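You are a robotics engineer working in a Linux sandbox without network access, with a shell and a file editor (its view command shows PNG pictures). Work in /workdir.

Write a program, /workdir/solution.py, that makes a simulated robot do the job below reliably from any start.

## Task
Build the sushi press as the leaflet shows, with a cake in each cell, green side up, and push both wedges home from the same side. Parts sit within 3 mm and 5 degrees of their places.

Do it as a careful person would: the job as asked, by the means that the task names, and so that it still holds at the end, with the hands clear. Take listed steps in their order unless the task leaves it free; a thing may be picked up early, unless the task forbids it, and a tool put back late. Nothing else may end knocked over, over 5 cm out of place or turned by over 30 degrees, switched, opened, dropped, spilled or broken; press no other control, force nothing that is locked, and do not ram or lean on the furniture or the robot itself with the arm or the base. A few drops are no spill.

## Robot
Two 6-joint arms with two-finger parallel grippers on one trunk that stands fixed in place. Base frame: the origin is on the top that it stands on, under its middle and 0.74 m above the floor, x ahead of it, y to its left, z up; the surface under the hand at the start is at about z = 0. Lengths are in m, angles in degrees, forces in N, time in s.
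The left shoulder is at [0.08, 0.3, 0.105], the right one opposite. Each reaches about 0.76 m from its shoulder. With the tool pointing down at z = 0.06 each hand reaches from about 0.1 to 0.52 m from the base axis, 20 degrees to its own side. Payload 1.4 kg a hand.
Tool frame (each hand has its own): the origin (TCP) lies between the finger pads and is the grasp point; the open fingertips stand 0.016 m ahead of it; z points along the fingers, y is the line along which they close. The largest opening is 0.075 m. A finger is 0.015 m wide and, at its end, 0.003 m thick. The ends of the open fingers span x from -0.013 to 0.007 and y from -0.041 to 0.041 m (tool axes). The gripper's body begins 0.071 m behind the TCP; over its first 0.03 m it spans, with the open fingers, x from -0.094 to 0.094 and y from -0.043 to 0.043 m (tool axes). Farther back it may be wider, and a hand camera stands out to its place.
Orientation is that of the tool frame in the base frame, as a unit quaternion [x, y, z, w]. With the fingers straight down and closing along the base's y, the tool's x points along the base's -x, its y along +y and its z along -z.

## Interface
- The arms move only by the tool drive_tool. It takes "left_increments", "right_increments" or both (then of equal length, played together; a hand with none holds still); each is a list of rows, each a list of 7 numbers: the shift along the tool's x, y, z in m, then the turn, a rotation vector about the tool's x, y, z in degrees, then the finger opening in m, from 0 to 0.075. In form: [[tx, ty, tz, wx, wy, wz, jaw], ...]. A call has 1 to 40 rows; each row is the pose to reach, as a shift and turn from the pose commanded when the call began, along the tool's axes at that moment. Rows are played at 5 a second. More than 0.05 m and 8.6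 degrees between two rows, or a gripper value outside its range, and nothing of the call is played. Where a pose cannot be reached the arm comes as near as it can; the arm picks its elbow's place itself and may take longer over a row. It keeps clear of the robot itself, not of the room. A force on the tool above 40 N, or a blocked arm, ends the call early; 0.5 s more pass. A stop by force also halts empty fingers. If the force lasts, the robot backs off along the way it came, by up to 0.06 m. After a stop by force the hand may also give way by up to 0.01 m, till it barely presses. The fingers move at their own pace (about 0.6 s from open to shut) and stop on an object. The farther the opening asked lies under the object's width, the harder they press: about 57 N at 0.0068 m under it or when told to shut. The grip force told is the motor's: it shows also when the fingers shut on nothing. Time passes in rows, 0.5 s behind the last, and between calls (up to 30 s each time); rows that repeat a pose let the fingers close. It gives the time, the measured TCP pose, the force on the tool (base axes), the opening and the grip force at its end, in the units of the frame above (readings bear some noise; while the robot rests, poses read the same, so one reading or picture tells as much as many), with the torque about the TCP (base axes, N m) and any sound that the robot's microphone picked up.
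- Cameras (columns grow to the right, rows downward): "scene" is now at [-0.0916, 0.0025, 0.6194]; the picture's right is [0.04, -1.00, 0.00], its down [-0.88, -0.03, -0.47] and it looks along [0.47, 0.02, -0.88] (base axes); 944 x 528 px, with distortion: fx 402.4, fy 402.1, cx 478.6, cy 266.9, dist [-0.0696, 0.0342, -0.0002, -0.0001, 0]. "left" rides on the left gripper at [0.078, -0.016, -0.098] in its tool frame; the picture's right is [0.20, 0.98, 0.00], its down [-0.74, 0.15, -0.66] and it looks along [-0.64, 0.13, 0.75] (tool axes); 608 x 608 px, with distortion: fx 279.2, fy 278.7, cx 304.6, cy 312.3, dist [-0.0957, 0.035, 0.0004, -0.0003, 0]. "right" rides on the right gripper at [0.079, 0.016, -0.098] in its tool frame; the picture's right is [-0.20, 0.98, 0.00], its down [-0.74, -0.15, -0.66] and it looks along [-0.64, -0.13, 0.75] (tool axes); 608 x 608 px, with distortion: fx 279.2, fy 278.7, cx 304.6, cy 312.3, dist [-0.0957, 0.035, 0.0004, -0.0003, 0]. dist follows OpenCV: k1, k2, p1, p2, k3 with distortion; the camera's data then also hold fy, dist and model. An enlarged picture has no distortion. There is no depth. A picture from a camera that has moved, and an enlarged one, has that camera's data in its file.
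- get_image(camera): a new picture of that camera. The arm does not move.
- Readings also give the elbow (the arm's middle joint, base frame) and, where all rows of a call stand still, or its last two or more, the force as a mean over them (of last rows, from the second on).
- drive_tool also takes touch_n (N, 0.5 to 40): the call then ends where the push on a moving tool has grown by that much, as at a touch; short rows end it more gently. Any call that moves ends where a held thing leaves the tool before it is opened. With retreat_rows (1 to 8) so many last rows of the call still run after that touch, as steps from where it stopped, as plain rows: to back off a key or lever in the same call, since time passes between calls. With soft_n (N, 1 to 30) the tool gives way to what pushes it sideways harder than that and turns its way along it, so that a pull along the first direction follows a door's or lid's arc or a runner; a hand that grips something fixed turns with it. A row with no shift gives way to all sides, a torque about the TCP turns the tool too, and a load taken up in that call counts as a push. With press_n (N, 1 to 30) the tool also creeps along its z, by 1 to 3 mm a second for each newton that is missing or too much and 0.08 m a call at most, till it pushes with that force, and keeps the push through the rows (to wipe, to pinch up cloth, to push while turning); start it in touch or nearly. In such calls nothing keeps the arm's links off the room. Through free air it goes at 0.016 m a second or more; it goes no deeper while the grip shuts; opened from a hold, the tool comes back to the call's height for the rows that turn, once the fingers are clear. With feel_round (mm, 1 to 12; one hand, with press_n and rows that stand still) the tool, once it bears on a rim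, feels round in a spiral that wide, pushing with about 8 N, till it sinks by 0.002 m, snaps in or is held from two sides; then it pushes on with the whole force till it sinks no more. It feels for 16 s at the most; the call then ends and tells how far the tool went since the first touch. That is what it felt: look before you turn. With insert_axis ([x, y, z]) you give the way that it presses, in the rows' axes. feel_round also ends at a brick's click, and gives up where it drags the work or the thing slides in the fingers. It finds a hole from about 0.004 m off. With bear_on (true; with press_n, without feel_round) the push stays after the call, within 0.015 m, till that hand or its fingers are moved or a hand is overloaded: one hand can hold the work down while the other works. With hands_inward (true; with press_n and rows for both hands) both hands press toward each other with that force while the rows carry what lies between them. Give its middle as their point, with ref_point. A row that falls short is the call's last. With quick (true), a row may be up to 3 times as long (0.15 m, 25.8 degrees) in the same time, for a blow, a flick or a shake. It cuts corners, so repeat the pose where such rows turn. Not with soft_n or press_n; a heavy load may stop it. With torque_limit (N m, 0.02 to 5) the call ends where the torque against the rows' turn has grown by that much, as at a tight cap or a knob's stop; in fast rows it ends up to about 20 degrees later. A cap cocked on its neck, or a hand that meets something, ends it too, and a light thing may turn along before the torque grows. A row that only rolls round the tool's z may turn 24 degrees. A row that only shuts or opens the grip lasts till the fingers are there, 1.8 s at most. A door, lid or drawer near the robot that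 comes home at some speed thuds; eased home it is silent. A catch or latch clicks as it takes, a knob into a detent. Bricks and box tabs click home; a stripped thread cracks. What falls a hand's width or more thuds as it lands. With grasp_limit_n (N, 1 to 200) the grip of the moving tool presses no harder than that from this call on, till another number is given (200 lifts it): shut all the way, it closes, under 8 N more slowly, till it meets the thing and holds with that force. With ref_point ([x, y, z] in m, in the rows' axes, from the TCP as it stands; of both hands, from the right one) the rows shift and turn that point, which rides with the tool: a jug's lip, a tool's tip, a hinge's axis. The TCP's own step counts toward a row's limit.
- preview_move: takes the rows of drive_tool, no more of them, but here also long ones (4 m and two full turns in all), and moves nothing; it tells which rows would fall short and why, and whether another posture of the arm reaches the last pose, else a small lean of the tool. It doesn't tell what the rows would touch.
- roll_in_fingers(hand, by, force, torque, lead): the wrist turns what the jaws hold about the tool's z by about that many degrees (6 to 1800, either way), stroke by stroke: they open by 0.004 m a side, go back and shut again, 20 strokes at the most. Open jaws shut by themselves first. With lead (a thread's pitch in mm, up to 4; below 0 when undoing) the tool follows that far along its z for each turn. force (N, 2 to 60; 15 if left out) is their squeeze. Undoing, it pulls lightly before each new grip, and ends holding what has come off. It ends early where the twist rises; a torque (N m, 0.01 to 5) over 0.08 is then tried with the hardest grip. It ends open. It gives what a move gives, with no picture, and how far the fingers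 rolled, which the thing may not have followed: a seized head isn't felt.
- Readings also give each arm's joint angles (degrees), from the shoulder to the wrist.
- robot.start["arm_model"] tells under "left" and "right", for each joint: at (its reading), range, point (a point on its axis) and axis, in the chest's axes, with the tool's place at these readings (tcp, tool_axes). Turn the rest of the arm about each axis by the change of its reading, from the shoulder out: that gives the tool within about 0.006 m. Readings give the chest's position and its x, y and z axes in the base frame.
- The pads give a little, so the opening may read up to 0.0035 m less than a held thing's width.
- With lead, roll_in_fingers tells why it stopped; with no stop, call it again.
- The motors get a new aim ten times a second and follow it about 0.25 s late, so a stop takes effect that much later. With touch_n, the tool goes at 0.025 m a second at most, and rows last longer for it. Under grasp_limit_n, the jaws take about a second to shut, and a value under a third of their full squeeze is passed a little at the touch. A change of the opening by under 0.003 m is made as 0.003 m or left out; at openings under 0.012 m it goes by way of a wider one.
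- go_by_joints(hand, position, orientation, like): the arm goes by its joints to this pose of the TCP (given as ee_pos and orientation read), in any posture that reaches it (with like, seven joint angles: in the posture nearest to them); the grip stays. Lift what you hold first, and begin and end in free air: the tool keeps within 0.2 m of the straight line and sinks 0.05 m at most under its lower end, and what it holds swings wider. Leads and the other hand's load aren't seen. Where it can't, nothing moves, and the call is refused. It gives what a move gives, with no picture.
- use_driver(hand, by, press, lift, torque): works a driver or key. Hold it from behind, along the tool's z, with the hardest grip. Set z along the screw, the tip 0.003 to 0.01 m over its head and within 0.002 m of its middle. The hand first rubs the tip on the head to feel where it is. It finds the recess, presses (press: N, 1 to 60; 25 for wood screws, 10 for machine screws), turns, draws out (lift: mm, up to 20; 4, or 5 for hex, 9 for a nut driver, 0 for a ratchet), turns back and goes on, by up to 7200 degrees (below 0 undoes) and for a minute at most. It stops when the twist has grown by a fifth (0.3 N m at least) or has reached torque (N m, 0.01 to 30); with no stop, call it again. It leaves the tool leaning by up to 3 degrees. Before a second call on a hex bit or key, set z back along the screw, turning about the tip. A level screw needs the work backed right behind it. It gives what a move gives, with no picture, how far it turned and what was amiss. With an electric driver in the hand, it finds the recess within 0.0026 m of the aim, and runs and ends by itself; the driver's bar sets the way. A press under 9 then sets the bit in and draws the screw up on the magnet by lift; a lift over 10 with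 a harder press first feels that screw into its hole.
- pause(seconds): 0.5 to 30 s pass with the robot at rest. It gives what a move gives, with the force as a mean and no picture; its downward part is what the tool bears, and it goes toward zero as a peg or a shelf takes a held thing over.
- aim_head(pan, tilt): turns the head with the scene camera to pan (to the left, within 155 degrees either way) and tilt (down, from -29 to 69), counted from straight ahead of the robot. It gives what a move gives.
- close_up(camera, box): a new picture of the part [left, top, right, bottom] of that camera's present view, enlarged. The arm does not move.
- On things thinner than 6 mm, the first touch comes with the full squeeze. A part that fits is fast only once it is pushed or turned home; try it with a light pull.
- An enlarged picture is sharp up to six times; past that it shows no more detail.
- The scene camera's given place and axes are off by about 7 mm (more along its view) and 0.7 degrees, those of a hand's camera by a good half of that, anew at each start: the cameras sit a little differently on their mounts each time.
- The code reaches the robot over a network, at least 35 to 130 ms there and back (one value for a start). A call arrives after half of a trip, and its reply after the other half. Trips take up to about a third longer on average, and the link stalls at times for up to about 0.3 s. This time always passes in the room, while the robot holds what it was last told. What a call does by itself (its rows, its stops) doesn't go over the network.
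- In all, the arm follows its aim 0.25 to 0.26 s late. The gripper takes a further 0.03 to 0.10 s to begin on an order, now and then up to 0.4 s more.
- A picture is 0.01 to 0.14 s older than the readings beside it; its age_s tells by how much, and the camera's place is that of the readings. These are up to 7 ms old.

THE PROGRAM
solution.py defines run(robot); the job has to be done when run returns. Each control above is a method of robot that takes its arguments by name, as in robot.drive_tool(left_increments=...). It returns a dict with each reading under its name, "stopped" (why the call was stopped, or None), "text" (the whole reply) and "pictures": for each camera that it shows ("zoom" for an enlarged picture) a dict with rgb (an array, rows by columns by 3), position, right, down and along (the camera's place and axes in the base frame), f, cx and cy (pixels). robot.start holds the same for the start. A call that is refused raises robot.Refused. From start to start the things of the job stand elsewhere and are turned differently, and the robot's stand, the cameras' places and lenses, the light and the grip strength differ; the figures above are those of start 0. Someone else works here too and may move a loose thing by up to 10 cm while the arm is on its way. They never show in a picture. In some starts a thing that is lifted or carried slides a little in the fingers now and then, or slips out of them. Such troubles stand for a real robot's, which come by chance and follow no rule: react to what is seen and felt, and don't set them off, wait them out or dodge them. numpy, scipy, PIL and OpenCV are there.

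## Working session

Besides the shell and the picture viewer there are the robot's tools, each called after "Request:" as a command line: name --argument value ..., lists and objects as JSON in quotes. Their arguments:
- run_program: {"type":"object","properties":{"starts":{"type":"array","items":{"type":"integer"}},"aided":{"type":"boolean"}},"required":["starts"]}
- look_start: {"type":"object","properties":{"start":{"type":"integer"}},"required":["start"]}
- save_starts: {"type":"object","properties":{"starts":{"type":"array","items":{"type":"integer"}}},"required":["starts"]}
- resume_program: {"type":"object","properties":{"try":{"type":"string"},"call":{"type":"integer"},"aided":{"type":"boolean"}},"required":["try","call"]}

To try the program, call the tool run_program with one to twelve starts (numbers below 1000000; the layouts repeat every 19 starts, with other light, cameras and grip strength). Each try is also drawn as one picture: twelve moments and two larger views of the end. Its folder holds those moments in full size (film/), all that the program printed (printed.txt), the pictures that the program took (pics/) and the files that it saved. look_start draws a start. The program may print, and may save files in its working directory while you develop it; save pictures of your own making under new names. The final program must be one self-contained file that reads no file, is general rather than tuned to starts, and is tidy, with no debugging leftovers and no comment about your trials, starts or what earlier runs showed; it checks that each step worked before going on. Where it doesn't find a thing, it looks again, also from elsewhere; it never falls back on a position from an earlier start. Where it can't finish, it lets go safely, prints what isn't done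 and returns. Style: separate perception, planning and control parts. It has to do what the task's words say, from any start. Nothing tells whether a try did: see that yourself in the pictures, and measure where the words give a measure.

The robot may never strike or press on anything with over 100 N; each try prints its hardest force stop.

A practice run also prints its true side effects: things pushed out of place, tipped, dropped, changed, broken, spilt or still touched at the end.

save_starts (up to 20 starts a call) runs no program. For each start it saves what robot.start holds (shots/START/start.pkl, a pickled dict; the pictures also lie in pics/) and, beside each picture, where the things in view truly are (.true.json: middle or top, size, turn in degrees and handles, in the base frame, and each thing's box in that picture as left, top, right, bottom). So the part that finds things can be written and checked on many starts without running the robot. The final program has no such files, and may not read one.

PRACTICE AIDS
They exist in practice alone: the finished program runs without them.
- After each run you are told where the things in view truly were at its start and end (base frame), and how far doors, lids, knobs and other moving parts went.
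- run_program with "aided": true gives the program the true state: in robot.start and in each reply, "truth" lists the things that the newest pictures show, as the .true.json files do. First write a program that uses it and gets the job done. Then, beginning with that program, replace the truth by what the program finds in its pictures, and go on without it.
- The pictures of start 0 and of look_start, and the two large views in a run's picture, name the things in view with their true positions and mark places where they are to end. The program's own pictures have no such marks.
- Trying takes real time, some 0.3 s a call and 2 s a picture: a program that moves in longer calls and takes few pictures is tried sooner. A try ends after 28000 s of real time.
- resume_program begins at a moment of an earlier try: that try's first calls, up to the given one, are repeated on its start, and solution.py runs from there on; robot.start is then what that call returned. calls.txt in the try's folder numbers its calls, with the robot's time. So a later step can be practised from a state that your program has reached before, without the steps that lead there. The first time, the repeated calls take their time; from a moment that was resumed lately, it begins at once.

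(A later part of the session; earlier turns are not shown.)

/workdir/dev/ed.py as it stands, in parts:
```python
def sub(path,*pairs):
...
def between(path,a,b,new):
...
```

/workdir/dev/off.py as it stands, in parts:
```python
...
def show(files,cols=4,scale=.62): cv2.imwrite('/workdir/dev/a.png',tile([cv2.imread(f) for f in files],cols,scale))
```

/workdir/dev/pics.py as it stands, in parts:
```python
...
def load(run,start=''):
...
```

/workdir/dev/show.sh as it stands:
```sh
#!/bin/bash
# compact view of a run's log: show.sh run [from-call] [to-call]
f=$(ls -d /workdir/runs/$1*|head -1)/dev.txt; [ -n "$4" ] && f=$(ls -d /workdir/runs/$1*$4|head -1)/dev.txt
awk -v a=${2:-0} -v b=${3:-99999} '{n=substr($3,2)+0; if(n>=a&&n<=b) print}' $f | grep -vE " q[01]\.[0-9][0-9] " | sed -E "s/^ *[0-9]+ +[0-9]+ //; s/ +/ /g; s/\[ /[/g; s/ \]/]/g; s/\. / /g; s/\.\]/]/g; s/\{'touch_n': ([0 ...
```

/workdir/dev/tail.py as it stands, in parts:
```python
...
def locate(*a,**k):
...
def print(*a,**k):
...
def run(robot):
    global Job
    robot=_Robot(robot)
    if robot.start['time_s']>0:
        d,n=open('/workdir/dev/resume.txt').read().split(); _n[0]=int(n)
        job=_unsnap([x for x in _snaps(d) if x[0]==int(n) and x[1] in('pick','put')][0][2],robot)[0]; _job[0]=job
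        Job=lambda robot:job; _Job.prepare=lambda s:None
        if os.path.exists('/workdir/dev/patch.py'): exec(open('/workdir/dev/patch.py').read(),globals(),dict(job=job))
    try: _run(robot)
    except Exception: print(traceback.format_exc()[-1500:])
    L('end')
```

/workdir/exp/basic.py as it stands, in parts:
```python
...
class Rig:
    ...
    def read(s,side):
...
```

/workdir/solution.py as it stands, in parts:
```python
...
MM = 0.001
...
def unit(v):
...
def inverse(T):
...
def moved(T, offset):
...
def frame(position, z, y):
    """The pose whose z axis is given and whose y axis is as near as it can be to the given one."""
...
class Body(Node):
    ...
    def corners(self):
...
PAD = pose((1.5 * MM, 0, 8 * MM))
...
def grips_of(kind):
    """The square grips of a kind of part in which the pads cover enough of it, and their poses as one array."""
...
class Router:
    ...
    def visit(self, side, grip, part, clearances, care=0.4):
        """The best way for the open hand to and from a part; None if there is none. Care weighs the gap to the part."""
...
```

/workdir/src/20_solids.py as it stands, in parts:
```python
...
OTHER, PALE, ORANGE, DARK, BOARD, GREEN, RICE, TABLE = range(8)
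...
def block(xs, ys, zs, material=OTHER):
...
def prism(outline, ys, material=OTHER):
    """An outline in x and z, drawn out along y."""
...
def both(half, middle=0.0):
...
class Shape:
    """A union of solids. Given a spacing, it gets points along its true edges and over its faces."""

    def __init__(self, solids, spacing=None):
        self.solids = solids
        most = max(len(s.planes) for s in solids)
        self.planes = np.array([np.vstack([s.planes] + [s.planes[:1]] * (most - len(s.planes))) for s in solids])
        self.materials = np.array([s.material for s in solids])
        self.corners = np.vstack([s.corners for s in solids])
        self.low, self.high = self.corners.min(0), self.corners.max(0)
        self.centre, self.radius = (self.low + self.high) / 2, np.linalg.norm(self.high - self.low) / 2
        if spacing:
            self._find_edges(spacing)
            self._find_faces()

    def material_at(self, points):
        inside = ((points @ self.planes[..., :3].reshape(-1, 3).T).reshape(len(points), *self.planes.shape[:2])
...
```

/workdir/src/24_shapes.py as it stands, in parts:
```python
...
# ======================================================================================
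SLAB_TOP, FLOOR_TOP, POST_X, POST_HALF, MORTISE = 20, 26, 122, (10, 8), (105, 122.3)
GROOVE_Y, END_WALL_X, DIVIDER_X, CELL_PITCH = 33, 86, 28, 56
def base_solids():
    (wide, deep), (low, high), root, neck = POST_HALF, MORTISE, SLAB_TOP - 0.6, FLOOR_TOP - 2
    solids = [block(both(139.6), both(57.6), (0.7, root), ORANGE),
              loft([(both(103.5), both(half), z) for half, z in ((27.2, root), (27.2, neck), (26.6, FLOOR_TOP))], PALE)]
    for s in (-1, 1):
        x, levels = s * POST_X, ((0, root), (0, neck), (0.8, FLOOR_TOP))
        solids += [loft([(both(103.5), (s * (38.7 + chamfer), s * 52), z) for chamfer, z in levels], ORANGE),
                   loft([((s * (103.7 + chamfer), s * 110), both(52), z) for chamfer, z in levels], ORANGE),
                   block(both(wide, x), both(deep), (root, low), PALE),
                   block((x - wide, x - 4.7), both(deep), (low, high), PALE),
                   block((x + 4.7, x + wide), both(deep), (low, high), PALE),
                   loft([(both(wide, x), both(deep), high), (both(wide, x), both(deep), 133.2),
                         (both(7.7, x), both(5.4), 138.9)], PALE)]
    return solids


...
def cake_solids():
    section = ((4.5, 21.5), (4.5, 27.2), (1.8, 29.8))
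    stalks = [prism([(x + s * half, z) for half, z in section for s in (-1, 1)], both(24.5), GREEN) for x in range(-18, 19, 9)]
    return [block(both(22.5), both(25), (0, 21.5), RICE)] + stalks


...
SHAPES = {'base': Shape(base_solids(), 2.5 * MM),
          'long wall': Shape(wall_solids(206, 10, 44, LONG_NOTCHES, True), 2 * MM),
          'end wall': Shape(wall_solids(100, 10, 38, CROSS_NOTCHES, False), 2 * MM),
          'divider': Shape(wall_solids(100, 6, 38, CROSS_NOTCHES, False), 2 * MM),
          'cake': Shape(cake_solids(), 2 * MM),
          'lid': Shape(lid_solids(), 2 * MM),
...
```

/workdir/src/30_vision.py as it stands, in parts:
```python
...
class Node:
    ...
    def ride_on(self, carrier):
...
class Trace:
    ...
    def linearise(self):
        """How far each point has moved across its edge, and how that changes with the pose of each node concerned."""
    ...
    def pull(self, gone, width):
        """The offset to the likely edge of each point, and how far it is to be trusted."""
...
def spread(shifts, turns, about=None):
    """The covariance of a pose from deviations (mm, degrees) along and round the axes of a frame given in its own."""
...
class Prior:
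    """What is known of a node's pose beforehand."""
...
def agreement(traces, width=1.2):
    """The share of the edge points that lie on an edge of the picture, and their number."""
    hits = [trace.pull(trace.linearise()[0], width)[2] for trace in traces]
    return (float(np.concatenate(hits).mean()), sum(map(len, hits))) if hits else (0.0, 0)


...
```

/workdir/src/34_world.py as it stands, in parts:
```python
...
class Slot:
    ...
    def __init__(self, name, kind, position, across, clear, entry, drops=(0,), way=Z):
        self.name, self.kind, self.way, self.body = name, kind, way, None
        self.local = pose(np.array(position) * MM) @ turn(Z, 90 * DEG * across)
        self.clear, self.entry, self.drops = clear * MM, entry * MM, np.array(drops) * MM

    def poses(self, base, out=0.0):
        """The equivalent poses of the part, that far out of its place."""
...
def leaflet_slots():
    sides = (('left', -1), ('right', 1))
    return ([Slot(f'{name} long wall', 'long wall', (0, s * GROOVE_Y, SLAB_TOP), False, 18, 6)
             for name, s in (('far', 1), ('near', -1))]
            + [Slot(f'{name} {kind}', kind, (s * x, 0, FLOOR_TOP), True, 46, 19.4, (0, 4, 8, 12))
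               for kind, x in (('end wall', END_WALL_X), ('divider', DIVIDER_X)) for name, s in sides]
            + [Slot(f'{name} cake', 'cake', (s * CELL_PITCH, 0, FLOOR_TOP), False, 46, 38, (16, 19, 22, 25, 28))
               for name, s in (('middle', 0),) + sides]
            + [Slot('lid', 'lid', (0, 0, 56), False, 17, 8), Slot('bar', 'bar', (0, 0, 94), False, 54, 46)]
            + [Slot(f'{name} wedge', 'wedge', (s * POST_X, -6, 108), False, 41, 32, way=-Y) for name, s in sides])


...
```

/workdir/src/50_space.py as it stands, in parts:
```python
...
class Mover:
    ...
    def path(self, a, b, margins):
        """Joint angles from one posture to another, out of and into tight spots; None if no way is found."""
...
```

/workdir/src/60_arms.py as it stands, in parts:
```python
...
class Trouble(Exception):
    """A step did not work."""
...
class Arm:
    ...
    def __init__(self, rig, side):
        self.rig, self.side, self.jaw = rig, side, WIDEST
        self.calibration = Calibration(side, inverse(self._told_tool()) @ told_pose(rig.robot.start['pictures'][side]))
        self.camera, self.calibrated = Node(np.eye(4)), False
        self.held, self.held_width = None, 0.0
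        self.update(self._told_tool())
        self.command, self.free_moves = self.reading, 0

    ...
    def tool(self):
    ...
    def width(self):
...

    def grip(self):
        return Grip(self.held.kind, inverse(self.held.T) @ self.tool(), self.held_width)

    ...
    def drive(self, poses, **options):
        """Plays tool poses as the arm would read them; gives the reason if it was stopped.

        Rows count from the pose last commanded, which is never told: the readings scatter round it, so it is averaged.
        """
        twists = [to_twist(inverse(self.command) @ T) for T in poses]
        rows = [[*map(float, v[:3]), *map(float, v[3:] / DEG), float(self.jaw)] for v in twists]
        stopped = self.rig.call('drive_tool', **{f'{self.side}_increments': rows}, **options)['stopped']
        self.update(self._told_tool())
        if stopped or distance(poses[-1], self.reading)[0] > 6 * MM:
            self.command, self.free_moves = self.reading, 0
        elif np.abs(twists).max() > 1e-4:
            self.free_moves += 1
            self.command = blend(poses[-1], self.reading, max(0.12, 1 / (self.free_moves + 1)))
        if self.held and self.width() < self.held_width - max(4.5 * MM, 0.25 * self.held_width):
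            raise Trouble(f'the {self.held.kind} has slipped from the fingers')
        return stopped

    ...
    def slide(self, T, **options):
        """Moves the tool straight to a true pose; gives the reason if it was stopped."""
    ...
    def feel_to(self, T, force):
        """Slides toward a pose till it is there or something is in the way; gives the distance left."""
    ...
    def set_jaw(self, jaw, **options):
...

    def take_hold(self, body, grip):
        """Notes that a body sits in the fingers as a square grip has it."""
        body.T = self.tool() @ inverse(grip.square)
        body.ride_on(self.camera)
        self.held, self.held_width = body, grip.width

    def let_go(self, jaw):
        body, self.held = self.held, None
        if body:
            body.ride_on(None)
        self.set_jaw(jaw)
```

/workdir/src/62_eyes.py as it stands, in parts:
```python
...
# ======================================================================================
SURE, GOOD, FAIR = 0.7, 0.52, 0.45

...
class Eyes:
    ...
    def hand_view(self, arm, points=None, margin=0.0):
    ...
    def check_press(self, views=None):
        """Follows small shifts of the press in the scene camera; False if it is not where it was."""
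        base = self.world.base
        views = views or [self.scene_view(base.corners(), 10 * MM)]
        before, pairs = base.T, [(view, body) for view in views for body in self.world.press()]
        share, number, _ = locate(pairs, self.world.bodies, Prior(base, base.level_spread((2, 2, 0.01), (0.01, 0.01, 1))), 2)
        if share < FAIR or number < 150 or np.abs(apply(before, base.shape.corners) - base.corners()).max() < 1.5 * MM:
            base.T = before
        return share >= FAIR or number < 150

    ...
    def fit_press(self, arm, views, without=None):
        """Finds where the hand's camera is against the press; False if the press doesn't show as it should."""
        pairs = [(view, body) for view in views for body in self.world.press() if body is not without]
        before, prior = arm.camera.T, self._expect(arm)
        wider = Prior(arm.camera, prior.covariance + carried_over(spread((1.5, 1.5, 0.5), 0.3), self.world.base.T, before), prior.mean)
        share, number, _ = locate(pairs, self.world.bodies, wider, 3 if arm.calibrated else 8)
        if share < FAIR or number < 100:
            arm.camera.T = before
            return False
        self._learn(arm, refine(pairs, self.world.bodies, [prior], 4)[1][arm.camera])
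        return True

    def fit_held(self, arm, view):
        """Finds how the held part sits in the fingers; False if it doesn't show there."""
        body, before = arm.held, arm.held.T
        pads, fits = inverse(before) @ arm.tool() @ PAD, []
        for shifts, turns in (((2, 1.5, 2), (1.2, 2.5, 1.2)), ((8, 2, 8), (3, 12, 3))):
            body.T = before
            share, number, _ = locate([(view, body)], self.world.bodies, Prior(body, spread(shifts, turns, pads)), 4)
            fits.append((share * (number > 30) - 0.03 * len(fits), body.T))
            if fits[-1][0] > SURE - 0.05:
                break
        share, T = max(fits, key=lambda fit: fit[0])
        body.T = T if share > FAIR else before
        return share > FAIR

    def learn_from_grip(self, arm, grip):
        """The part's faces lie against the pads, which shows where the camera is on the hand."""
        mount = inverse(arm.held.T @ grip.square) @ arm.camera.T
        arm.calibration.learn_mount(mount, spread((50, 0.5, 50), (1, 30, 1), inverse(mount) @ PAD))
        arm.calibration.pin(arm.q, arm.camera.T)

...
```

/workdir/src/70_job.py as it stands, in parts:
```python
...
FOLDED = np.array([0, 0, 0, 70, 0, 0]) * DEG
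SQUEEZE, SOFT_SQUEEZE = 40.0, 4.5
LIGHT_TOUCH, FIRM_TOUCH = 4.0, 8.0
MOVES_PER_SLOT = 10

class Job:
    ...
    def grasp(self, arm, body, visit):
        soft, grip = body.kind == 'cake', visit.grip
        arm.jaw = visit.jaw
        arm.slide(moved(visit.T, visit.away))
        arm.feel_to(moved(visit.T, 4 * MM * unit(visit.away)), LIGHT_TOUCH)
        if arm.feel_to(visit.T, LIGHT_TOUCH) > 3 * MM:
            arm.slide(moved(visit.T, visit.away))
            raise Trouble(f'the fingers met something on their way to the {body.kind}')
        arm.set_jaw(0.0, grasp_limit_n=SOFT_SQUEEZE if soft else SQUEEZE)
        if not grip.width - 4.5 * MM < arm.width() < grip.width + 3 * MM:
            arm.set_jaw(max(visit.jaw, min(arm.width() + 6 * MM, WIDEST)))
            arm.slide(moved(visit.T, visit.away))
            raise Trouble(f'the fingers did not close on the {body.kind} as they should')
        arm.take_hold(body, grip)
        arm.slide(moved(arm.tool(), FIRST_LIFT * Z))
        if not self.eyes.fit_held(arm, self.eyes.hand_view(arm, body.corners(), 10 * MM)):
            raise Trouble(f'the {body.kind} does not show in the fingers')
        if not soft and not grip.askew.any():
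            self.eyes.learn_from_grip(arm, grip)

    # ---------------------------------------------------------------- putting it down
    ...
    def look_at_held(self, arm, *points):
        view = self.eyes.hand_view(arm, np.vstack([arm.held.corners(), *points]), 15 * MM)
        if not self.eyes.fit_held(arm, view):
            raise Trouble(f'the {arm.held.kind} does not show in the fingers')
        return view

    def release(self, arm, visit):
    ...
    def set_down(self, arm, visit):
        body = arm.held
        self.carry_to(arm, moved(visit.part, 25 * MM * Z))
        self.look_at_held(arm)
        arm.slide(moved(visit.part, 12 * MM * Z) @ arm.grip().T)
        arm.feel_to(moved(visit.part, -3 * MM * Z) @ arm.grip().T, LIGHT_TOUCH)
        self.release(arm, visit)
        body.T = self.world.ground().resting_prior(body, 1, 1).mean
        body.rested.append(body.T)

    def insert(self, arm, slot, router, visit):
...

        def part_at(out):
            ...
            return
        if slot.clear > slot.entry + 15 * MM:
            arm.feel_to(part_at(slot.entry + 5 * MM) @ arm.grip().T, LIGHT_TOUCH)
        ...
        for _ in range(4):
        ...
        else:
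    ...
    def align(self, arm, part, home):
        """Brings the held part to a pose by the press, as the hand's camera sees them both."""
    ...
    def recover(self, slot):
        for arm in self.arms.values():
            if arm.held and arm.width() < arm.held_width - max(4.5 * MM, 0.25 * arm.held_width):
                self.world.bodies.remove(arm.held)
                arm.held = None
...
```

```bash
cd /workdir && cat dev/pics.py && python3 - <<'E'
import sys; sys.path.insert(0,'/workdir')
from dev.pics import *
calls=load('012','')
for n in list(range(357,366))+list(range(379,386))+list(range(403,412)):
    c=calls[n]
    if c[0]!='drive_tool': continue
    side='left' if 'left_increments' in c[1] else 'right'
    print(n,side,len(c[1][side+'_increments']),'jaw',round(c[1][side+'_increments'][-1][6]*1000,1),{k:v for k,v in c[1].items() if 'incr' not in k},'t',c[2]['time_s'],'w',c[2][side+'_gripper_width'],'N',c[2][side+'_gripper_force'],c[2]['stopped'])
print(calls[406][2]['text'])
E
cat runs/012*/printed.txt | tail -30
```

```text
# load(run) -> {call: (kw, rep)} with pictures decoded lazily
import glob,pickle,cv2
def load(run,start=''):
    f=open(sorted(glob.glob('/workdir/runs/%s*%s'%(run,start)))[0]+'/calls.pkl','rb'); out=[]
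    while True:
        try: out.append(pickle.load(f))
        except EOFError: return out
def pic(call,name='zoom'):
    p=dict(call[2]['pictures'][name]); p['rgb']=cv2.imdecode(p['rgb'],-1); return p
357 left 2 jaw 63.0 {} t 743.8 w 0.063 N 0.1 None
358 left 5 jaw 63.0 {'touch_n': 4.0} t 745.6 w 0.063 N 0.0 None
359 left 2 jaw 63.0 {'touch_n': 4.0} t 746.7 w 0.063 N 0.1 None
360 left 1 jaw 0.0 {'grasp_limit_n': 4.5} t 748.9 w 0.0393 N 2.8 None
361 left 1 jaw 0.0 {'grasp_limit_n': 4.5} t 749.7 w 0.0389 N 3.4 None
362 left 1 jaw 0.0 {'grasp_limit_n': 4.5} t 750.5 w 0.0389 N 2.9 None
363 left 1 jaw 63.0 {} t 751.6 w 0.063 N 0.0 None
364 left 5 jaw 63.0 {} t 753.2 w 0.063 N 0.0 None
365 left 4 jaw 63.0 {} t 756.2 w 0.063 N 0.0 None
379 right 4 jaw 63.0 {'touch_n': 4.0} t 791.8 w 0.0634 N 0.0 None
380 right 2 jaw 63.0 {'touch_n': 4.0} t 792.9 w 0.0634 N 0.2 None
381 right 1 jaw 0.0 {'grasp_limit_n': 4.5} t 795.1 w 0.0396 N 2.7 None
382 right 1 jaw 0.0 {'grasp_limit_n': 4.5} t 795.9 w 0.0396 N 2.9 None
383 right 1 jaw 63.0 {} t 797.0 w 0.0634 N 0.0 None
384 right 5 jaw 63.0 {} t 798.6 w 0.0634 N 0.1 None
385 right 3 jaw 63.0 {} t 800.0 w 0.0634 N 0.0 None
403 right 4 jaw 63.0 {'touch_n': 4.0} t 845.4 w 0.0634 N 0.0 None
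404 right 2 jaw 63.0 {'touch_n': 4.0} t 846.5 w 0.0634 N 0.1 None
405 right 1 jaw 0.0 {'grasp_limit_n': 4.5} t 848.9 w 0.0383 N 8.6 None
406 right 1 jaw 0.0 {'grasp_limit_n': 4.5} t 850.2 w 0.032 N 13.0 None
407 right 1 jaw 0.0 {'grasp_limit_n': 4.5} t 851.6 w 0.0314 N 7.3 None
408 right 1 jaw 0.0 {'grasp_limit_n': 4.5} t 852.4 w 0.031 N 6.5 None
409 right 1 jaw 63.0 {} t 853.5 w 0.063 N 0.1 None
410 right 5 jaw 63.0 {} t 855.1 w 0.063 N 0.1 None
411 right 3 jaw 63.0 {} t 856.5 w 0.063 N 0.1 None
time_s: 850.2
left_ee_pos: [-0.0548, 0.5448, 0.1419]
left_orientation: [0.843, -0.536, -0.035, -0.023]
left_contact_force: [0.5, 0.3, 0.0]
left_mean force: [-0.07, 0.2, -0.25]
left_moment: [0.0, 0.0, -0.01]
left_gripper_width: 0.063
left_gripper_force: 0.0
left_joint angles: [-115.2, 4.9, 0.0, 94.9, 75.4, 89.9, -0.1]
left_elbow: [0.0419, 0.339, 0.3681]
right_ee_pos: [0.3425, -0.3728, 0.0416]
right_orientation: [-0.27, 0.952, 0.04, 0.14]
right_contact_force: [0.2, -1.2, 1.8]
right_mean force: [-0.19, -0.08, 1.86]
right_moment: [-0.04, 0.01, 0.0]
right_gripper_width: 0.032
right_gripper_force: 13.0
right_joint angles: [-15.3, 3.2, 0.0, 119.7, 45.6, 77.8, -45.8]
right_elbow: [0.0939, -0.3091, 0.3692]
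right joints allow a turn about the tool's z of: [170.0, -70.0]
chest position: [0.0, 0.0, 0.1049]
chest axes: [[1.0, 0.0, 0.0], [0.0, 1.0, 0.0], [0.0, 0.0, 1.0]]
head pan, tilt: [-5.0, 57.9]
right end wall: the end wall does not show in the fingers.
right divider: the press does not show where it should.
The right divider stuck 14 mm short of its place.
The right divider stuck 14 mm short of its place.
The right divider stuck 13 mm short of its place.
The right divider stuck 14 mm short of its place.
right divider: the press does not show where it should.
middle cake: the fingers did not close on the cake as they should.
middle cake: the fingers did not close on the cake as they should.
middle cake: the fingers did not close on the cake as they should.
Not in place: middle cake, left cake, right cake, lid, bar, left wedge, right wedge.
```

```bash
cd /workdir && W=210 dev/show.sh 012 0 336 | grep -E "drive .*(touch|push|stopp|[a-z]{4,} [a-z]{2,} [a-z]{2,})" -A1 | grep -v "^--" | head -70
```

```text
#44 drive left 3 [-0.7 0.1 15] T4 F [-0.2 0.1 0.4] w 9.2 stopped in row 3 (left hand): the force on the tool changed by as much 
#45 drive left 2 [0.9 0 1.3] T4 F [-0.7 -0.4 1.1] w 9.2 stopped in row 2 (left hand): the force on the tool changed by as much 
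#45 feel_to left 1.5 [0.8 -0.7 1.1] 0.4 deg
#195 drive left 3 [6 -0.8 10.8] T8 F [-1.3 2.8 -1.6] w 9.2 stopped in row 3 (left hand): the force on the tool changed by as much 
#196 drive left 2 [4.2 -0.9 3.7] T8 F [0.3 0.5 0.4] w 9.2 
#267 drive left 5 [6.1 -1.5 25] T8 F [-1.4 2.3 -0.3] w 5.3 stopped in row 3 (left hand): the force on the tool changed by as much 
#268 drive left 3 [3.1 -2.2 15.4] T8 F [0.1 -0.4 0.3] w 5.3 stopped in row 2 (left hand): the force on the tool changed by as much 
#268 feel_to left 15.5 [0 1 15.5] 0.4 deg
#272 drive left 5 [6.3 -1.6 25.2] T8 F [-1.6 2.3 -0.2] w 5.3 stopped in row 3 (left hand): the force on the tool changed by as much 
#273 drive left 4 [2.9 -2.5 16.1] T8 F [-0.2 1.4 0.4] w 5.3 stopped in row 2 (left hand): the force on the tool changed by as much 
#273 feel_to left 16.0 [-0.6 1.8 15.9] 0.3 deg
#281 drive left 5 [6.3 -1.6 24.9] T8 F [-2.1 1.2 -0.8] w 5.3 stopped in row 4 (left hand): the force on the tool changed by as much 
#282 drive left 3 [3.2 -2.6 14.1] T8 F [-0.6 1.2 0.1] w 5.3 stopped in row 2 (left hand): the force on the tool changed by as much 
#282 feel_to left 14.7 [0.3 2.6 14.4] 0.1 deg
#286 drive left 5 [7 -1.7 24.5] T8 F [-1.5 3.2 -1.2] w 5.3 stopped in row 3 (left hand): the force on the tool changed by as much 
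#287 drive left 3 [3.1 -1.7 14.6] T8 F [1.6 -3.4 1.6] w 5.3 stopped in row 2 (left hand): the force on the tool changed by as much 
#287 feel_to left 15.2 [-1.2 0.9 15.2] 0.4 deg
#302 drive left 4 [6.1 -1.2 20.7] T4 F [-1.2 2 -0.2] w 5.3 stopped in row 3 (left hand): the force on the tool changed by as much 
#303 drive left 3 [2.5 0.7 9.6] T4 F [-1.4 1.2 0.4] w 5.3 stopped in row 2 (left hand): the force on the tool changed by as much 
#303 feel_to left 9.6 [0.4 -1.2 9.5] 0.4 deg
#305 drive left 3 [2.8 0.8 9.6] T8 F [-1.7 2.3 -1.6] w 5.3 stopped in row 2 (left hand): the force on the tool changed by as much 
#305 feel_to left 9.5 [0.4 -1.9 9.3] 0.3 deg
#329 drive left 4 [6.2 -1.4 20.5] T4 F [-0.7 -0.4 -2.2] w 5.3 stopped in row 2 (left hand): the force on the tool changed by as much 
#330 drive left 4 [3.7 -0.4 16.1] T4 F [0.6 -1 0.7] w 5.3 
```

```bash
cd /workdir && python3 - <<'E'
import sys; sys.path.insert(0,'/workdir/dev')
from ed import *
sub('src/24_shapes.py',
"SLAB_TOP, FLOOR_TOP, POST_X, POST_HALF, MORTISE = 20, 26, 122, (10, 8), (105, 122.3)",
"SLAB_TOP, FLOOR_TOP, POST_X, POST_HALF, MORTISE = 22, 28, 122, (10, 8), (106.4, 123.3)",
"    solids = [block(both(139.6), both(57.6), (0.7, root), ORANGE),",
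"    solids = [block(both(120), both(40), (0, 2.7), ORANGE), block(both(139.6), both(57.6), (2.7, root), ORANGE),",
"(both(wide, x), both(deep), 133.2)","(both(wide, x), both(deep), 134.6)",
"both(5.4), 138.9)","both(5.4), 140.4)",
"""    section = ((4.5, 21.5), (4.5, 27.2), (1.8, 29.8))
    stalks = [prism([(x + s * half, z) for half, z in section for s in (-1, 1)], both(24.5), GREEN) for x in range(-18, 19, 9)]
    return [block(both(22.5), both(25), (0, 21.5), RICE)] + stalks
""","""    angles = (np.arange(12) + 0.5) * math.pi / 6
    stalks = [prism(zip(8.6 * k + 4.25 * np.cos(angles), 25.55 + 4.25 * np.sin(angles)), both(24), GREEN) for k in range(-2, 3)]
    return [block(both(22), both(24.3), (0, 23), RICE)] + stalks
""",
"Shape(cake_solids(), 2 * MM)","Shape(cake_solids(), 2 * MM, crispness=0.8)")
sub('src/20_solids.py',
'''    """A union of solids. Given a spacing, it gets points along its true edges and over its faces."""

    def __init__(self, solids, spacing=None):
        self.solids = solids
''','''    """A union of solids. Given a spacing, it gets points along its true edges and over its faces.

    Crispness tells how well these edges show in pictures, against those of planed wood.
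    """

    def __init__(self, solids, spacing=None, crispness=1.0):
        self.solids, self.crispness = solids, crispness
''')
sub('src/30_vision.py',"hits = [trace.pull(trace.linearise()[0], width)[2] for trace in traces]",
"hits = [trace.pull(trace.linearise()[0], width)[2] / trace.body.shape.crispness for trace in traces]")
sub('src/34_world.py',"(0, 0, 56)","(0, 0, 58)","(0, 0, 94)","(0, 0, 96)",
"(s * POST_X, -6, 108), False, 41, 32, way=-Y) for name, s in sides])","(s * POST_X, -6, 110), False, 44, 36, way=unit((0, -1, 0.055)))\n               for name, s in sides])")
between('src/60_arms.py',"    def take_hold(self, body, grip):","    def let_go",
'''    def take_hold(self, body, grip):
        """Notes that a body sits in the fingers. Their pads have centred it and turned it square to them."""
        pads, planned = inverse(body.T) @ self.tool() @ PAD, grip.square @ PAD
        closing = planned[:3, 1]
        squared = frame(pads[:3, 3] + closing * (closing @ (planned - pads)[:3, 3]),
                        pads[:3, 2] - closing * (closing @ pads[:3, 2]), closing)
        body.T = self.tool() @ PAD @ inverse(squared)
        body.ride_on(self.camera)
        self.held, self.held_width, self.held_at = body, grip.width, body.local

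    def has_lost_hold(self):
        if self.held is None:
            return False
        if self.held.kind == 'cake':
            return self.squeeze() < 0.7
        return self.width() < self.held_width - max(4.5 * MM, 0.25 * self.held_width)

''')
sub('src/60_arms.py',
"        self.held, self.held_width = None, 0.0\n","        self.held, self.held_width, self.held_at = None, 0.0, None\n",
"""        if self.held and self.width() < self.held_width - max(4.5 * MM, 0.25 * self.held_width):
""","""        if self.has_lost_hold():
""",
"""    def grip(self):""","""    def squeeze(self):
        return self.rig.readings[f'{self.side}_gripper_force']

    def grip(self):""")
between('src/62_eyes.py',"    def fit_held(self, arm, view):","    def learn_from_grip",
'''    def fit_held(self, arm, view):
        """Finds how the held part sits in the fingers: as it was taken, or slid between the pads. False if it doesn't show."""
        body, taken = arm.held, arm.camera.T @ arm.held_at
        pads, fits = inverse(taken) @ arm.tool() @ PAD, []
        for shifts, turns in (((0.7, 1.2, 0.7), (1, 1, 1)), ((6, 1.5, 6), (1.5, 10, 1.5))):
            body.T = taken
            share, number, _ = locate([(view, body)], self.world.bodies, Prior(body, spread(shifts, turns, pads)), 4)
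            fits.append((share * number / (number + 5) - 0.08 * len(fits), len(fits), body.T))
            if fits[-1][0] > SURE - 0.05:
                break
        share, slid, T = max(fits, key=lambda fit: fit[0])
        body.T = T if share > POOR else taken
        if slid and share > FAIR:
            arm.held_at = body.local
        return share > POOR

''')
sub('src/62_eyes.py',"SURE, GOOD, FAIR = 0.7, 0.52, 0.45","SURE, GOOD, FAIR, POOR = 0.7, 0.52, 0.45, 0.35",
"        if share < FAIR or number < 100:\n            arm.camera.T = before","        if share < (POOR if arm.calibrated else FAIR) or number < 100:\n            arm.camera.T = before",
"""        if share < FAIR or number < 150 or np.abs""","""        if share < POOR or number < 150 or np.abs""",
"return share >= FAIR or number < 150","return share >= POOR or number < 150")
sub('src/70_job.py',
"""SQUEEZE, SOFT_SQUEEZE = 40.0, 4.5
LIGHT_TOUCH, FIRM_TOUCH = 4.0, 8.0
""","""SQUEEZE, SOFT_SQUEEZE, CAKE_SQUASH = 40.0, 4.5, 5.5 * MM
LIGHT_TOUCH, FIRM_TOUCH = 4.5, 8.0
""",
"""        arm.set_jaw(0.0, grasp_limit_n=SOFT_SQUEEZE if soft else SQUEEZE)
        if not grip.width - 4.5 * MM < arm.width() < grip.width + 3 * MM:
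""","""        if not self.close_on(arm, grip):
""",
"""        soft, grip = body.kind == 'cake', visit.grip
""","""        grip = visit.grip
""",
"""        if not self.eyes.fit_held(arm, self.eyes.hand_view(arm, body.corners(), 10 * MM)):
            raise Trouble(f'the {body.kind} does not show in the fingers')
        if not soft and not grip.askew.any():
            self.eyes.learn_from_grip(arm, grip)
""","""        seen = self.eyes.fit_held(arm, self.eyes.hand_view(arm, body.corners(), 10 * MM))
        if seen and body.kind != 'cake' and not grip.askew.any():
            self.eyes.learn_from_grip(arm, grip)

    @staticmethod
    def close_on(arm, grip):
        \"\"\"Shuts the fingers firmly on wood, or by a measured little on a cake; False if they don't hold it.\"\"\"
        if grip.kind == 'cake':
            arm.set_jaw(grip.width + 1 * MM, grasp_limit_n=SOFT_SQUEEZE)
            arm.set_jaw(grip.width - CAKE_SQUASH, grasp_limit_n=SOFT_SQUEEZE)
            return arm.squeeze() > 1.0 and arm.width() < grip.width + 1 * MM
        arm.set_jaw(0.0, grasp_limit_n=SQUEEZE)
        return grip.width - 4.5 * MM < arm.width() < grip.width + 3 * MM
""",
"""        if not self.eyes.fit_held(arm, view):
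            raise Trouble(f'the {arm.held.kind} does not show in the fingers')
        return view
""","""        self.eyes.fit_held(arm, view)
        return view
""",
"""            if arm.held and arm.width() < arm.held_width - max(4.5 * MM, 0.25 * arm.held_width):
""","""            if arm.has_lost_hold():
""")
between('src/70_job.py',"        if slot.clear > slot.entry + 15 * MM:","        self.release(arm, visit)\n        self.world.seat",
'''        mouth, beyond = slot.entry + 5 * MM, 0.0 if visit.drop else 1.5 * MM
        if slot.clear > mouth + 10 * MM:
            arm.feel_to(part_at(mouth) @ arm.grip().T, LIGHT_TOUCH)
            self.align(arm, part_at(mouth), part_at(0))
        force = LIGHT_TOUCH if body.kind in ('cake', 'wedge') else FIRM_TOUCH
        for attempt, aside in enumerate(GROPING):
            unsure = aside * MM * unit(np.cross(arm.tool()[:3, 1], router.way))
            if attempt:
                arm.slide(part_at(mouth) @ arm.grip().T)
                self.align(arm, moved(part_at(mouth), unsure), part_at(0))
            left = arm.feel_to(moved(part_at(visit.drop - beyond), unsure) @ arm.grip().T, force) - beyond
            if left < slot.shortfall:
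                break
            print(f'The {slot.name} stuck {left / MM:.0f} mm short of its place.')
        else:
            arm.slide(part_at(slot.clear) @ arm.grip().T)
            return
''')
sub('src/70_job.py',"MOVES_PER_SLOT = 10","GROPING = (0, 0, 2.5, -2.5, 5, -5)\nMOVES_PER_SLOT = 10")
sub('src/34_world.py',"        self.clear, self.entry, self.drops = clear * MM, entry * MM, np.array(drops) * MM\n",
"        self.clear, self.entry, self.drops = clear * MM, entry * MM, np.array(drops) * MM\n        self.shortfall = (12 if kind == 'wedge' else 2.5) * MM\n")
E
./mk.sh src/*.py dev/tail.py && python3 -c "
import time;t=time.time()
exec(open('/workdir/solution.py').read().split('# ---------------- dev harness')[0]); print(time.time()-t, len(SHAPES['cake'].points), SHAPES['cake'].planes.shape, len(grips_of('cake')[0]))"
```

```text
4.765456914901733 1078 (6, 14, 4) 4080
```

Request:
run_program --starts '[1]' --aided true

```text
start 1: the program ran to its end; ended at 591 s after 303 calls; force stops 0; side effects: none; picture: runs/013_start1/film.png
truly, at the start (base frame, m): sushi press base middle [0.325, 0.01, 0.07], turned -90.0 degrees; long mould wall middle [0.22, 0.307, 0.03], turned -92.0 degrees; thick end wall middle [0.415, 0.505, 0.019], turned -35.0 degrees; thin divider middle [0.38, 0.331, 0.027], turned -2.0 degrees; long mould wall middle [0.278, 0.305, 0.03], turned -92.0 degrees; thick end wall middle [0.479, 0.363, 0.024], turned 174.0 degrees; thin divider middle [0.377, 0.271, 0.027], turned -2.0 degrees; knotweed sushi cake middle [0.215, 0.049, 0.015], turned 142.0 degrees; knotweed sushi cake middle [0.088, -0.145, 0.015], turned -53.0 degrees; knotweed sushi cake middle [0.239, -0.373, 0.023], turned -69.0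 degrees; pressing lid middle [0.317, -0.224, 0.027], turned 51.0 degrees; cross bar middle [0.206, -0.491, 0.007], turned -162.0 degrees; wedge middle [0.463, -0.3, 0.018], turned -38.0 degrees; wedge middle [0.431, -0.103, 0.01], turned 165.0 degrees; sushi mould board middle [0.32, 0.303, 0.008], turned -92.0 degrees; sushi cake board middle [0.315, -0.292, 0.004], turned -90.0 degrees
truly, at the end (base frame, m): sushi press base middle [0.325, 0.01, 0.07], turned -90.0 degrees; long mould wall middle [0.358, 0.009, 0.044], turned 90.0 degrees; thick end wall middle [0.325, 0.096, 0.047], turned 180.0 degrees; thin divider middle [0.38, 0.327, 0.027], turned -3.0 degrees; long mould wall middle [0.292, 0.009, 0.044], turned 90.0 degrees; thick end wall middle [0.325, -0.077, 0.047], turned -180.0 degrees; thin divider middle [0.377, 0.267, 0.027], turned -3.0 degrees; knotweed sushi cake middle [0.215, 0.049, 0.015], turned 142.0 degrees; knotweed sushi cake middle [0.088, -0.145, 0.015], turned -53.0 degrees; knotweed sushi cake middle [0.239, -0.373, 0.023], turned -69.0 degrees; pressing lid middle [0.317, -0.224, 0.027], turned 51.0 degrees; cross bar middle [0.206, -0.491, 0.007], turned -162.0 degrees; wedge middle [0.463, -0.3, 0.018], turned -38.0 degrees; wedge middle [0.431, -0.103, 0.01], turned 165.0 degrees; blue tea bowl middle [-0.023, -0.72, 0.023], turned -90.0 degrees; blue tea bowl middle [0.073, -0.688, 0.023], turned -90.0 degrees
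The right end wall stuck 12 mm short of its place.
left divider: the fingers did not close on the divider as they should.
left divider: the fingers did not close on the divider as they should.
left divider: the fingers did not close on the divider as they should.
left divider: the fingers did not close on the divider as they should.
left divider: the fingers did not close on the divider as they should.
left divider: the fingers did not close on the divider as they should.
left divider: the fingers did not close on the divider as they should.
left divider: the fingers did not close on the divider as they should.
left divider: the fingers did not close on the divider as they should.
left divider: the fingers did not close on the divider as they should.
Not in place: left divider, right divider, middle cake, left cake, right cake, lid, bar, left wedge, right wedge.
```

```bash
cd /workdir && dev/show.sh 013 0 215 | grep -v "drive.*w [0-9.]* $" | head -120
```

```text
#10 survey: missing {} cam [0.1 -0.3 -1.7 -0.1 0.3 -0.2]
#10 PICK far long wall left w10 tilt 0 jaw 28 g0.6 c0.0 drop None at [219.8 307.8 48] 
#14 press left True 0.73/861 cam moved [1.4 -4.2 4.3 -1.2 -0.4 -2.1]
#17 press left True 0.66/940 cam moved [-0.7 10.8 0.2 0.2 1.1 0.4]
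#20 press left True 0.71/789 cam moved [1.3 -2.1 -1.8 0.2 -0.1 -0.1]
#23 press left True 0.75/604 cam moved [-1.8 1.3 1.3 0.5 0.3 -0.1]
#27 press left True 0.76/880 cam moved [-0.9 -1.5 -0.4 0.1 0.1 0.1]
#30 loose long wall True 0.65/387 moved [0.2 0.5 0 0.2 -0.4 0.1] cam [0 0 -0.3 0.3 0 0.1] err [-0.5 -0.6 -0.1] yaw 88/-92 tilt 0/0
#32 feel_to left 0.8 [-0.4 -0.4 -0.5] 0.3 deg
#33 feel_to left 0.8 [0 -0.5 0.6] 0.2 deg
#35 shut {'grasp_limit_n': 40.0} w 9.2 N 38.4
#37 held True 0.56/209 moved [0.8 -0.6 -0.8 0.4 0.8 -0.1] w 9.2 err [-1.1 -2.9 0.7] yaw 88/-92 tilt 1/0
#38 check True 0.65/615 [0 0 0 0 0 0]
#38 PUT left w10 tilt 1 jaw 20 g0.0 c1.2 drop 0.0 at [357.7 6.3 61.9]
#43 held True 0.74/201 moved [-0.1 -0.1 0.1 -0.1 -0.5 -0.2] w 9.2 err [0.3 -0.7 -0.6] yaw -90/90 tilt 1/1
#43 press left True 0.50/669 cam moved [-0.2 -0.1 -0.2 -0.1 -0.1 0.1]
#44 feel_to left 1.2 [-0.3 -0.9 -0.8] 0.1 deg
#45 drive left 4 [0.1 0.4 19.4] T8 F [0 0.1 -0.3] w 9.2 stopped in row 4 (left hand): the force on the tool changed by as much 
#46 feel_to left 1.8 [-0.3 1.2 1.2] 0.2 deg
#49 press left True 0.55/809 cam moved [-0.1 0.2 0.7 -0.1 -0.1 0]
#49 seated True 0.73/279 [-0.7 -0.1 0.1] 0.2 deg err [-0.6 -1 0.1] yaw -90/90 tilt 0/0
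#49 PICK near long wall left w10 tilt 0 jaw 28 g0.6 c0.0 drop None at [277.9 305.5 47.9] 
#54 loose long wall True 0.74/441 moved [-0.6 0.2 0.2 0.2 -0.1 0.1] cam [0.4 -0.5 0.4 0.2 0.1 0.2] err [-0.2 -1.6 0.2] yaw 88/-92 tilt 0/0
#56 feel_to left 0.8 [-0.2 -0.2 0.7] 0.4 deg
#57 feel_to left 1.4 [-0.6 -0.1 1.3] 0.4 deg
#59 shut {'grasp_limit_n': 40.0} w 9.2 N 37.8
#61 held True 0.69/204 moved [0 -0.4 -0.2 0.8 0 -0.1] w 9.2 err [-0.3 -1.9 0] yaw 88/-92 tilt 1/1
#62 check True 0.65/1182 [0 0 0 0 0 0]
#62 PUT left w10 tilt 1 jaw 20 g0.0 c0.1 drop 0.0 at [291.6 7 62.6]
#69 held True 0.69/201 moved [0 -0.1 0.2 -0.4 0.1 -0.2] w 9.2 err [-1 -2.3 0.3] yaw -90/90 tilt 0/1
#69 press left True 0.57/721 cam moved [0.3 -0.8 -0.3 -0.1 0.2 -0.2]
#70 feel_to left 0.7 [0.5 -0.1 0.5] 0.3 deg
#71 feel_to left 1.2 [-0.7 -0.1 1] 0.1 deg
#74 press left True 0.58/719 cam moved [0.2 0.3 0.1 -0.1 0 0.1]
#74 seated True 0.67/300 [0.6 0.2 0.2] 0.2 deg err [-0.3 -1.5 0.2] yaw -90/90 tilt 0/0
#74 PICK left end wall left w10 tilt 15 cam-low jaw 28 g1.7 c0.0 drop None at [376.5 531.2 33.9] 
#80 loose end wall True 0.83/193 moved [0.9 0.7 0.2 -0.5 -0.6 0.5] cam [0.4 -1.3 -0.3 0.3 0.2 0.2] err [-1.5 -0.7 0.1] yaw 146/-35 tilt 0/0
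#82 feel_to left 1.2 [-0.4 0.8 0.8] 0.2 deg
#83 feel_to left 1.1 [-0.4 0.4 1] 0.2 deg
#85 shut {'grasp_limit_n': 40.0} w 9.2 N 37.2
#87 held True 0.77/167 moved [0.3 0 0.1 0.2 -0.7 -0.7] w 9.2 err [-1.1 -1.2 -0.5] yaw 146/-34 tilt 1/0
#88 check True 0.65/1503 [0 0 0 0 0 0]
#88 PUT left w10 tilt 14 cam-low jaw 20 g0.0 c2.6 drop 0.004 at [370.9 94.2 66.8]
#93 held True 0.84/167 moved [0 -0.1 -0.3 0 -0.1 0.1] w 9.2 err [-0.4 -1.7 -1.4] yaw 0/-180 tilt 0/1
#93 press left True 0.68/370 cam moved [-0.2 0.5 0.1 0.1 0.2 0.1]
#94 feel_to left 1.2 [-0.1 -0.4 -1.2] 0.4 deg
#95 feel_to left 0.8 [0.1 0.5 -0.5] 0.2 deg
#96 held True 0.73/166 moved [0 0 0 -0.1 0.1 0] w 9.2 err [0.4 -1.1 -2.1] yaw 0/-180 tilt 0/1
#96 press left True 0.62/385 cam moved [0.7 1.1 0.1 0.4 -0.2 -0.2]
#97 feel_to left 1.4 [-0.1 1 -0.9] 0.1 deg
#98 feel_to left 1.6 [-0.1 0.7 1.5] 0.2 deg
#101 press left True 0.69/502 cam moved [-0.5 -0.3 -0.1 -0.2 0 -0.1]
#101 seated True 0.86/122 [-0.6 0.4 -1.5] 0.7 deg err [0.7 -1.2 -1.5] yaw 0/-180 tilt 1/0
#101 PICK right end wall left w10 tilt 24 cam-low jaw 28 g2.7 c0.0 drop None at [434 371.2 50.3] 
#106 loose end wall True 0.83/247 moved [0.1 1.4 2.2 -0.1 0.4 0.3] cam [0.3 0.1 0.3 0.1 0.1 0] err [3.5 1.5 -2] yaw 175/174 tilt 5/6
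#108 feel_to left 0.6 [0.3 -0.1 0.5] 0.3 deg
#109 feel_to left 1.5 [0.2 0 1.5] 0.3 deg
#111 shut {'grasp_limit_n': 40.0} w 9.2 N 39.7
#113 held True 0.84/75 moved [-0.1 0.5 -0.3 1 -0.5 -0.4] w 9.2 err [3.4 -0.4 -1.1] yaw 174/174 tilt 5/6
#114 check True 0.63/1637 [0 0 0 0 0 0]
#114 PUT left w10 tilt 30 cam-low jaw 20 g0.0 c2.3 drop 0.004 at [272.8 -78.4 76.3]
#118 held True 0.43/73 moved [-0.3 -0.1 -0.1 -0.2 0.6 0] w 9.2 err [3 -1.3 -2.3] yaw -180/-180 tilt 1/1
#118 press left True 0.56/1027 cam moved [0.1 -0.6 0.7 -0.2 0 0.3]
#119 feel_to left 2.0 [-0.5 0.6 -1.8] 0.4 deg
#120 feel_to left 1.8 [0.2 0.3 1.7] 0.1 deg
#121 held True 0.55/67 moved [0.1 0 0.1 0 -0.3 -0.1] w 9.2 err [3.9 -1.4 -2.7] yaw -180/-180 tilt 0/1
#121 press left True 0.52/805 cam moved [0.1 0.2 -0.2 0 -0.1 0.1]
#122 feel_to left 0.6 [0.5 0 0.4] 0.3 deg
#123 drive left 4 [9.8 -1 17.9] T8 F [-1.1 2.5 -0.1] w 9.2 stopped in row 3 (left hand): the force on the tool changed by as much 
#124 drive left 3 [9 -1.1 9.2] T8 F [-1.9 2.9 -0.7] w 9.2 stopped in row 2 (left hand): the force on the tool changed by as much 
#124 feel_to left 12.4 [3 0.1 12.1] 0.6 deg
#124 !! The right end wall stuck 12 mm short of its place.
#126 held True 0.56/59 moved [0 0 -0.1 -0.1 0.1 0] w 9.2 err [5.6 -0.4 -2.1] yaw -180/180 tilt 1/2
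#126 press left True 0.52/735 cam moved [0.4 -0.7 -2.2 0 -0.1 -0.2]
#127 feel_to left 2.1 [-2.1 0 -0.2] 0.8 deg
#128 held True 0.54/63 moved [-0.1 -0.1 0 -0.3 0.1 -0.1] w 9.2 err [3.3 -0.7 -1.6] yaw -180/-180 tilt 1/1
#128 press left True 0.51/767 cam moved [0.1 0.1 -0.2 0 0 0]
#129 feel_to left 2.4 [-2.4 0.1 0] 0.6 deg
#130 held True 0.57/68 moved [0.2 0 0.3 0 -0.5 0] w 9.2 err [2.3 -1.6 -1.2] yaw 180/180 tilt 0/1
#130 press left True 0.49/699 cam moved [0 0.1 1 0 0.1 0.1]
#131 feel_to left 0.7 [-0.6 0.1 0.4] 0.3 deg
#132 drive left 4 [9.6 -1 18.1] T8 F [-1.6 2.2 -1.8] w 9.2 stopped in row 4 (left hand): the force on the tool changed by as much 
#133 feel_to left 2.3 [1.9 -0.2 1.3] 0.4 deg
#136 press left True 0.56/859 cam moved [0 0.3 0.1 -0.1 0 0]
#136 seated True 0.61/137 [0.2 1.5 -0.8] 0.5 deg err [1.2 -1 -0.8] yaw -180/-180 tilt 1/0
#136 PICK left divider left w6 tilt 15 cam-low jaw 32 g0.5 c0.1 drop None at [374.4 270.1 30.5] 
#141 loose divider True 0.69/206 moved [-0.3 0.3 0.2 0.3 0.2 0.2] cam [0.1 0.7 0.1 0.1 0 0] err [0.3 -1.2 -0.1] yaw 178/-2 tilt 0/0
#143 feel_to left 1.7 [-1.4 -0.3 -0.8] 0.5 deg
#144 feel_to left 0.9 [-0.3 0.7 -0.5] 0.4 deg
#146 shut {'grasp_limit_n': 40.0} w 17.2 N 35.8
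#148 !! left divider: the fingers did not close on the divider as they should.
#155 check True 0.65/4964 [0 0 0 0 0 0]
#155 survey: missing {} cam [0.1 -0.3 -1.7 -0.1 0.3 -0.2]
#155 PICK left divider left w6 tilt 15 cam-low jaw 32 g0.5 c0.0 drop None at [374.6 269.9 30.7] 
#158 loose divider True 0.81/207 moved [-0.3 0 -0.1 -0.1 0.1 -0.2] cam [-0.1 0.4 -0.4 0 0 0] err [0.6 -0.3 -0.2] yaw 178/-3 tilt 0/0
#160 feel_to left 0.6 [0.1 -0.6 0] 0.3 deg
#161 feel_to left 1.1 [-0.2 -0.6 0.9] 0.3 deg
#163 shut {'grasp_limit_n': 40.0} w 17.2 N 35.9
#165 !! left divider: the fingers did not close on the divider as they should.
#172 check True 0.65/4964 [0 0 0 0 0 0]
#172 survey: missing {} cam [0.1 -0.3 -1.7 -0.1 0.3 -0.2]
#172 PICK left divider left w6 tilt 15 cam-low jaw 32 g0.5 c0.0 drop None at [374.9 269.8 30.6] 
#175 loose divider True 0.81/207 moved [0.1 0.8 0 -0.1 0 -0.1] cam [0 0.1 -0.2 0 0.1 0] err [0.5 -1.1 -0.2] yaw 177/-2 tilt 0/0
#177 feel_to left 0.3 [-0.2 -0.2 0] 0.3 deg
#178 feel_to left 1.6 [-0.6 -1.4 -0.3] 0.3 deg
#180 shut {'grasp_limit_n': 40.0} w 17.2 N 36.7
#182 !! left divider: the fingers did not close on the divider as they should.
#189 check True 0.65/4964 [0 0 0 0 0 0]
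#189 survey: missing {} cam [0.1 -0.3 -1.7 -0.1 0.3 -0.2]
#189 PICK left divider left w6 tilt 15 cam-low jaw 32 g0.5 c0.0 drop None at [374.8 269 30.6] 
#192 loose divider True 0.81/212 moved [-0.2 0.8 0.1 0.1 0 -0.1] cam [0 0.3 0.1 0 0.1 0.1] err [0.7 -0.9 -0.2] yaw 177/-3 tilt 0/0
#194 feel_to left 1.7 [1.1 -0.2 1.3] 0.1 deg
#195 feel_to left 1.1 [0.4 0.1 1] 0.1 deg
#197 shut {'grasp_limit_n': 40.0} w 17.2 N 35.2
#199 !! left divider: the fingers did not close on the divider as they should.
#206 check True 0.65/4964 [0 0 0 0 0 0]
#206 survey: missing {} cam [0.1 -0.3 -1.7 -0.1 0.3 -0.2]
#206 PICK left divider left w6 tilt 15 cam-low jaw 32 g0.5 c0.0 drop None at [375 268.2 30.7] 
#209 loose divider True 0.81/210 moved [0.1 0.1 0 0 0 -0.1] cam [0.1 0.6 0 0.1 0 -0.1] err [0.6 -1 -0.2] yaw 177/-3 tilt 0/0
#211 feel_to left 1.0 [-0.3 0.5 0.8] 0.1 deg
```

```bash
cd /workdir && ls runs/013*/ov | sed -n 1,200p | grep -E "^(030|054|141|158)" ; python3 - <<'E'
import sys; sys.path.insert(0,'/workdir')
from dev.pics import *
import numpy as np
calls=load('013','')
ims=[pic(calls[n])['rgb'][...,::-1] for n in (30,141)]
ims=[(255*(i/255)**.6).astype(np.uint8) for i in ims]
cv2.imwrite('dev/a.png',np.hstack(ims))
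E
```

```text
030_011_loose.jpg
054_016_loose.jpg
141_041_loose.jpg
158_047_loose.jpg
```

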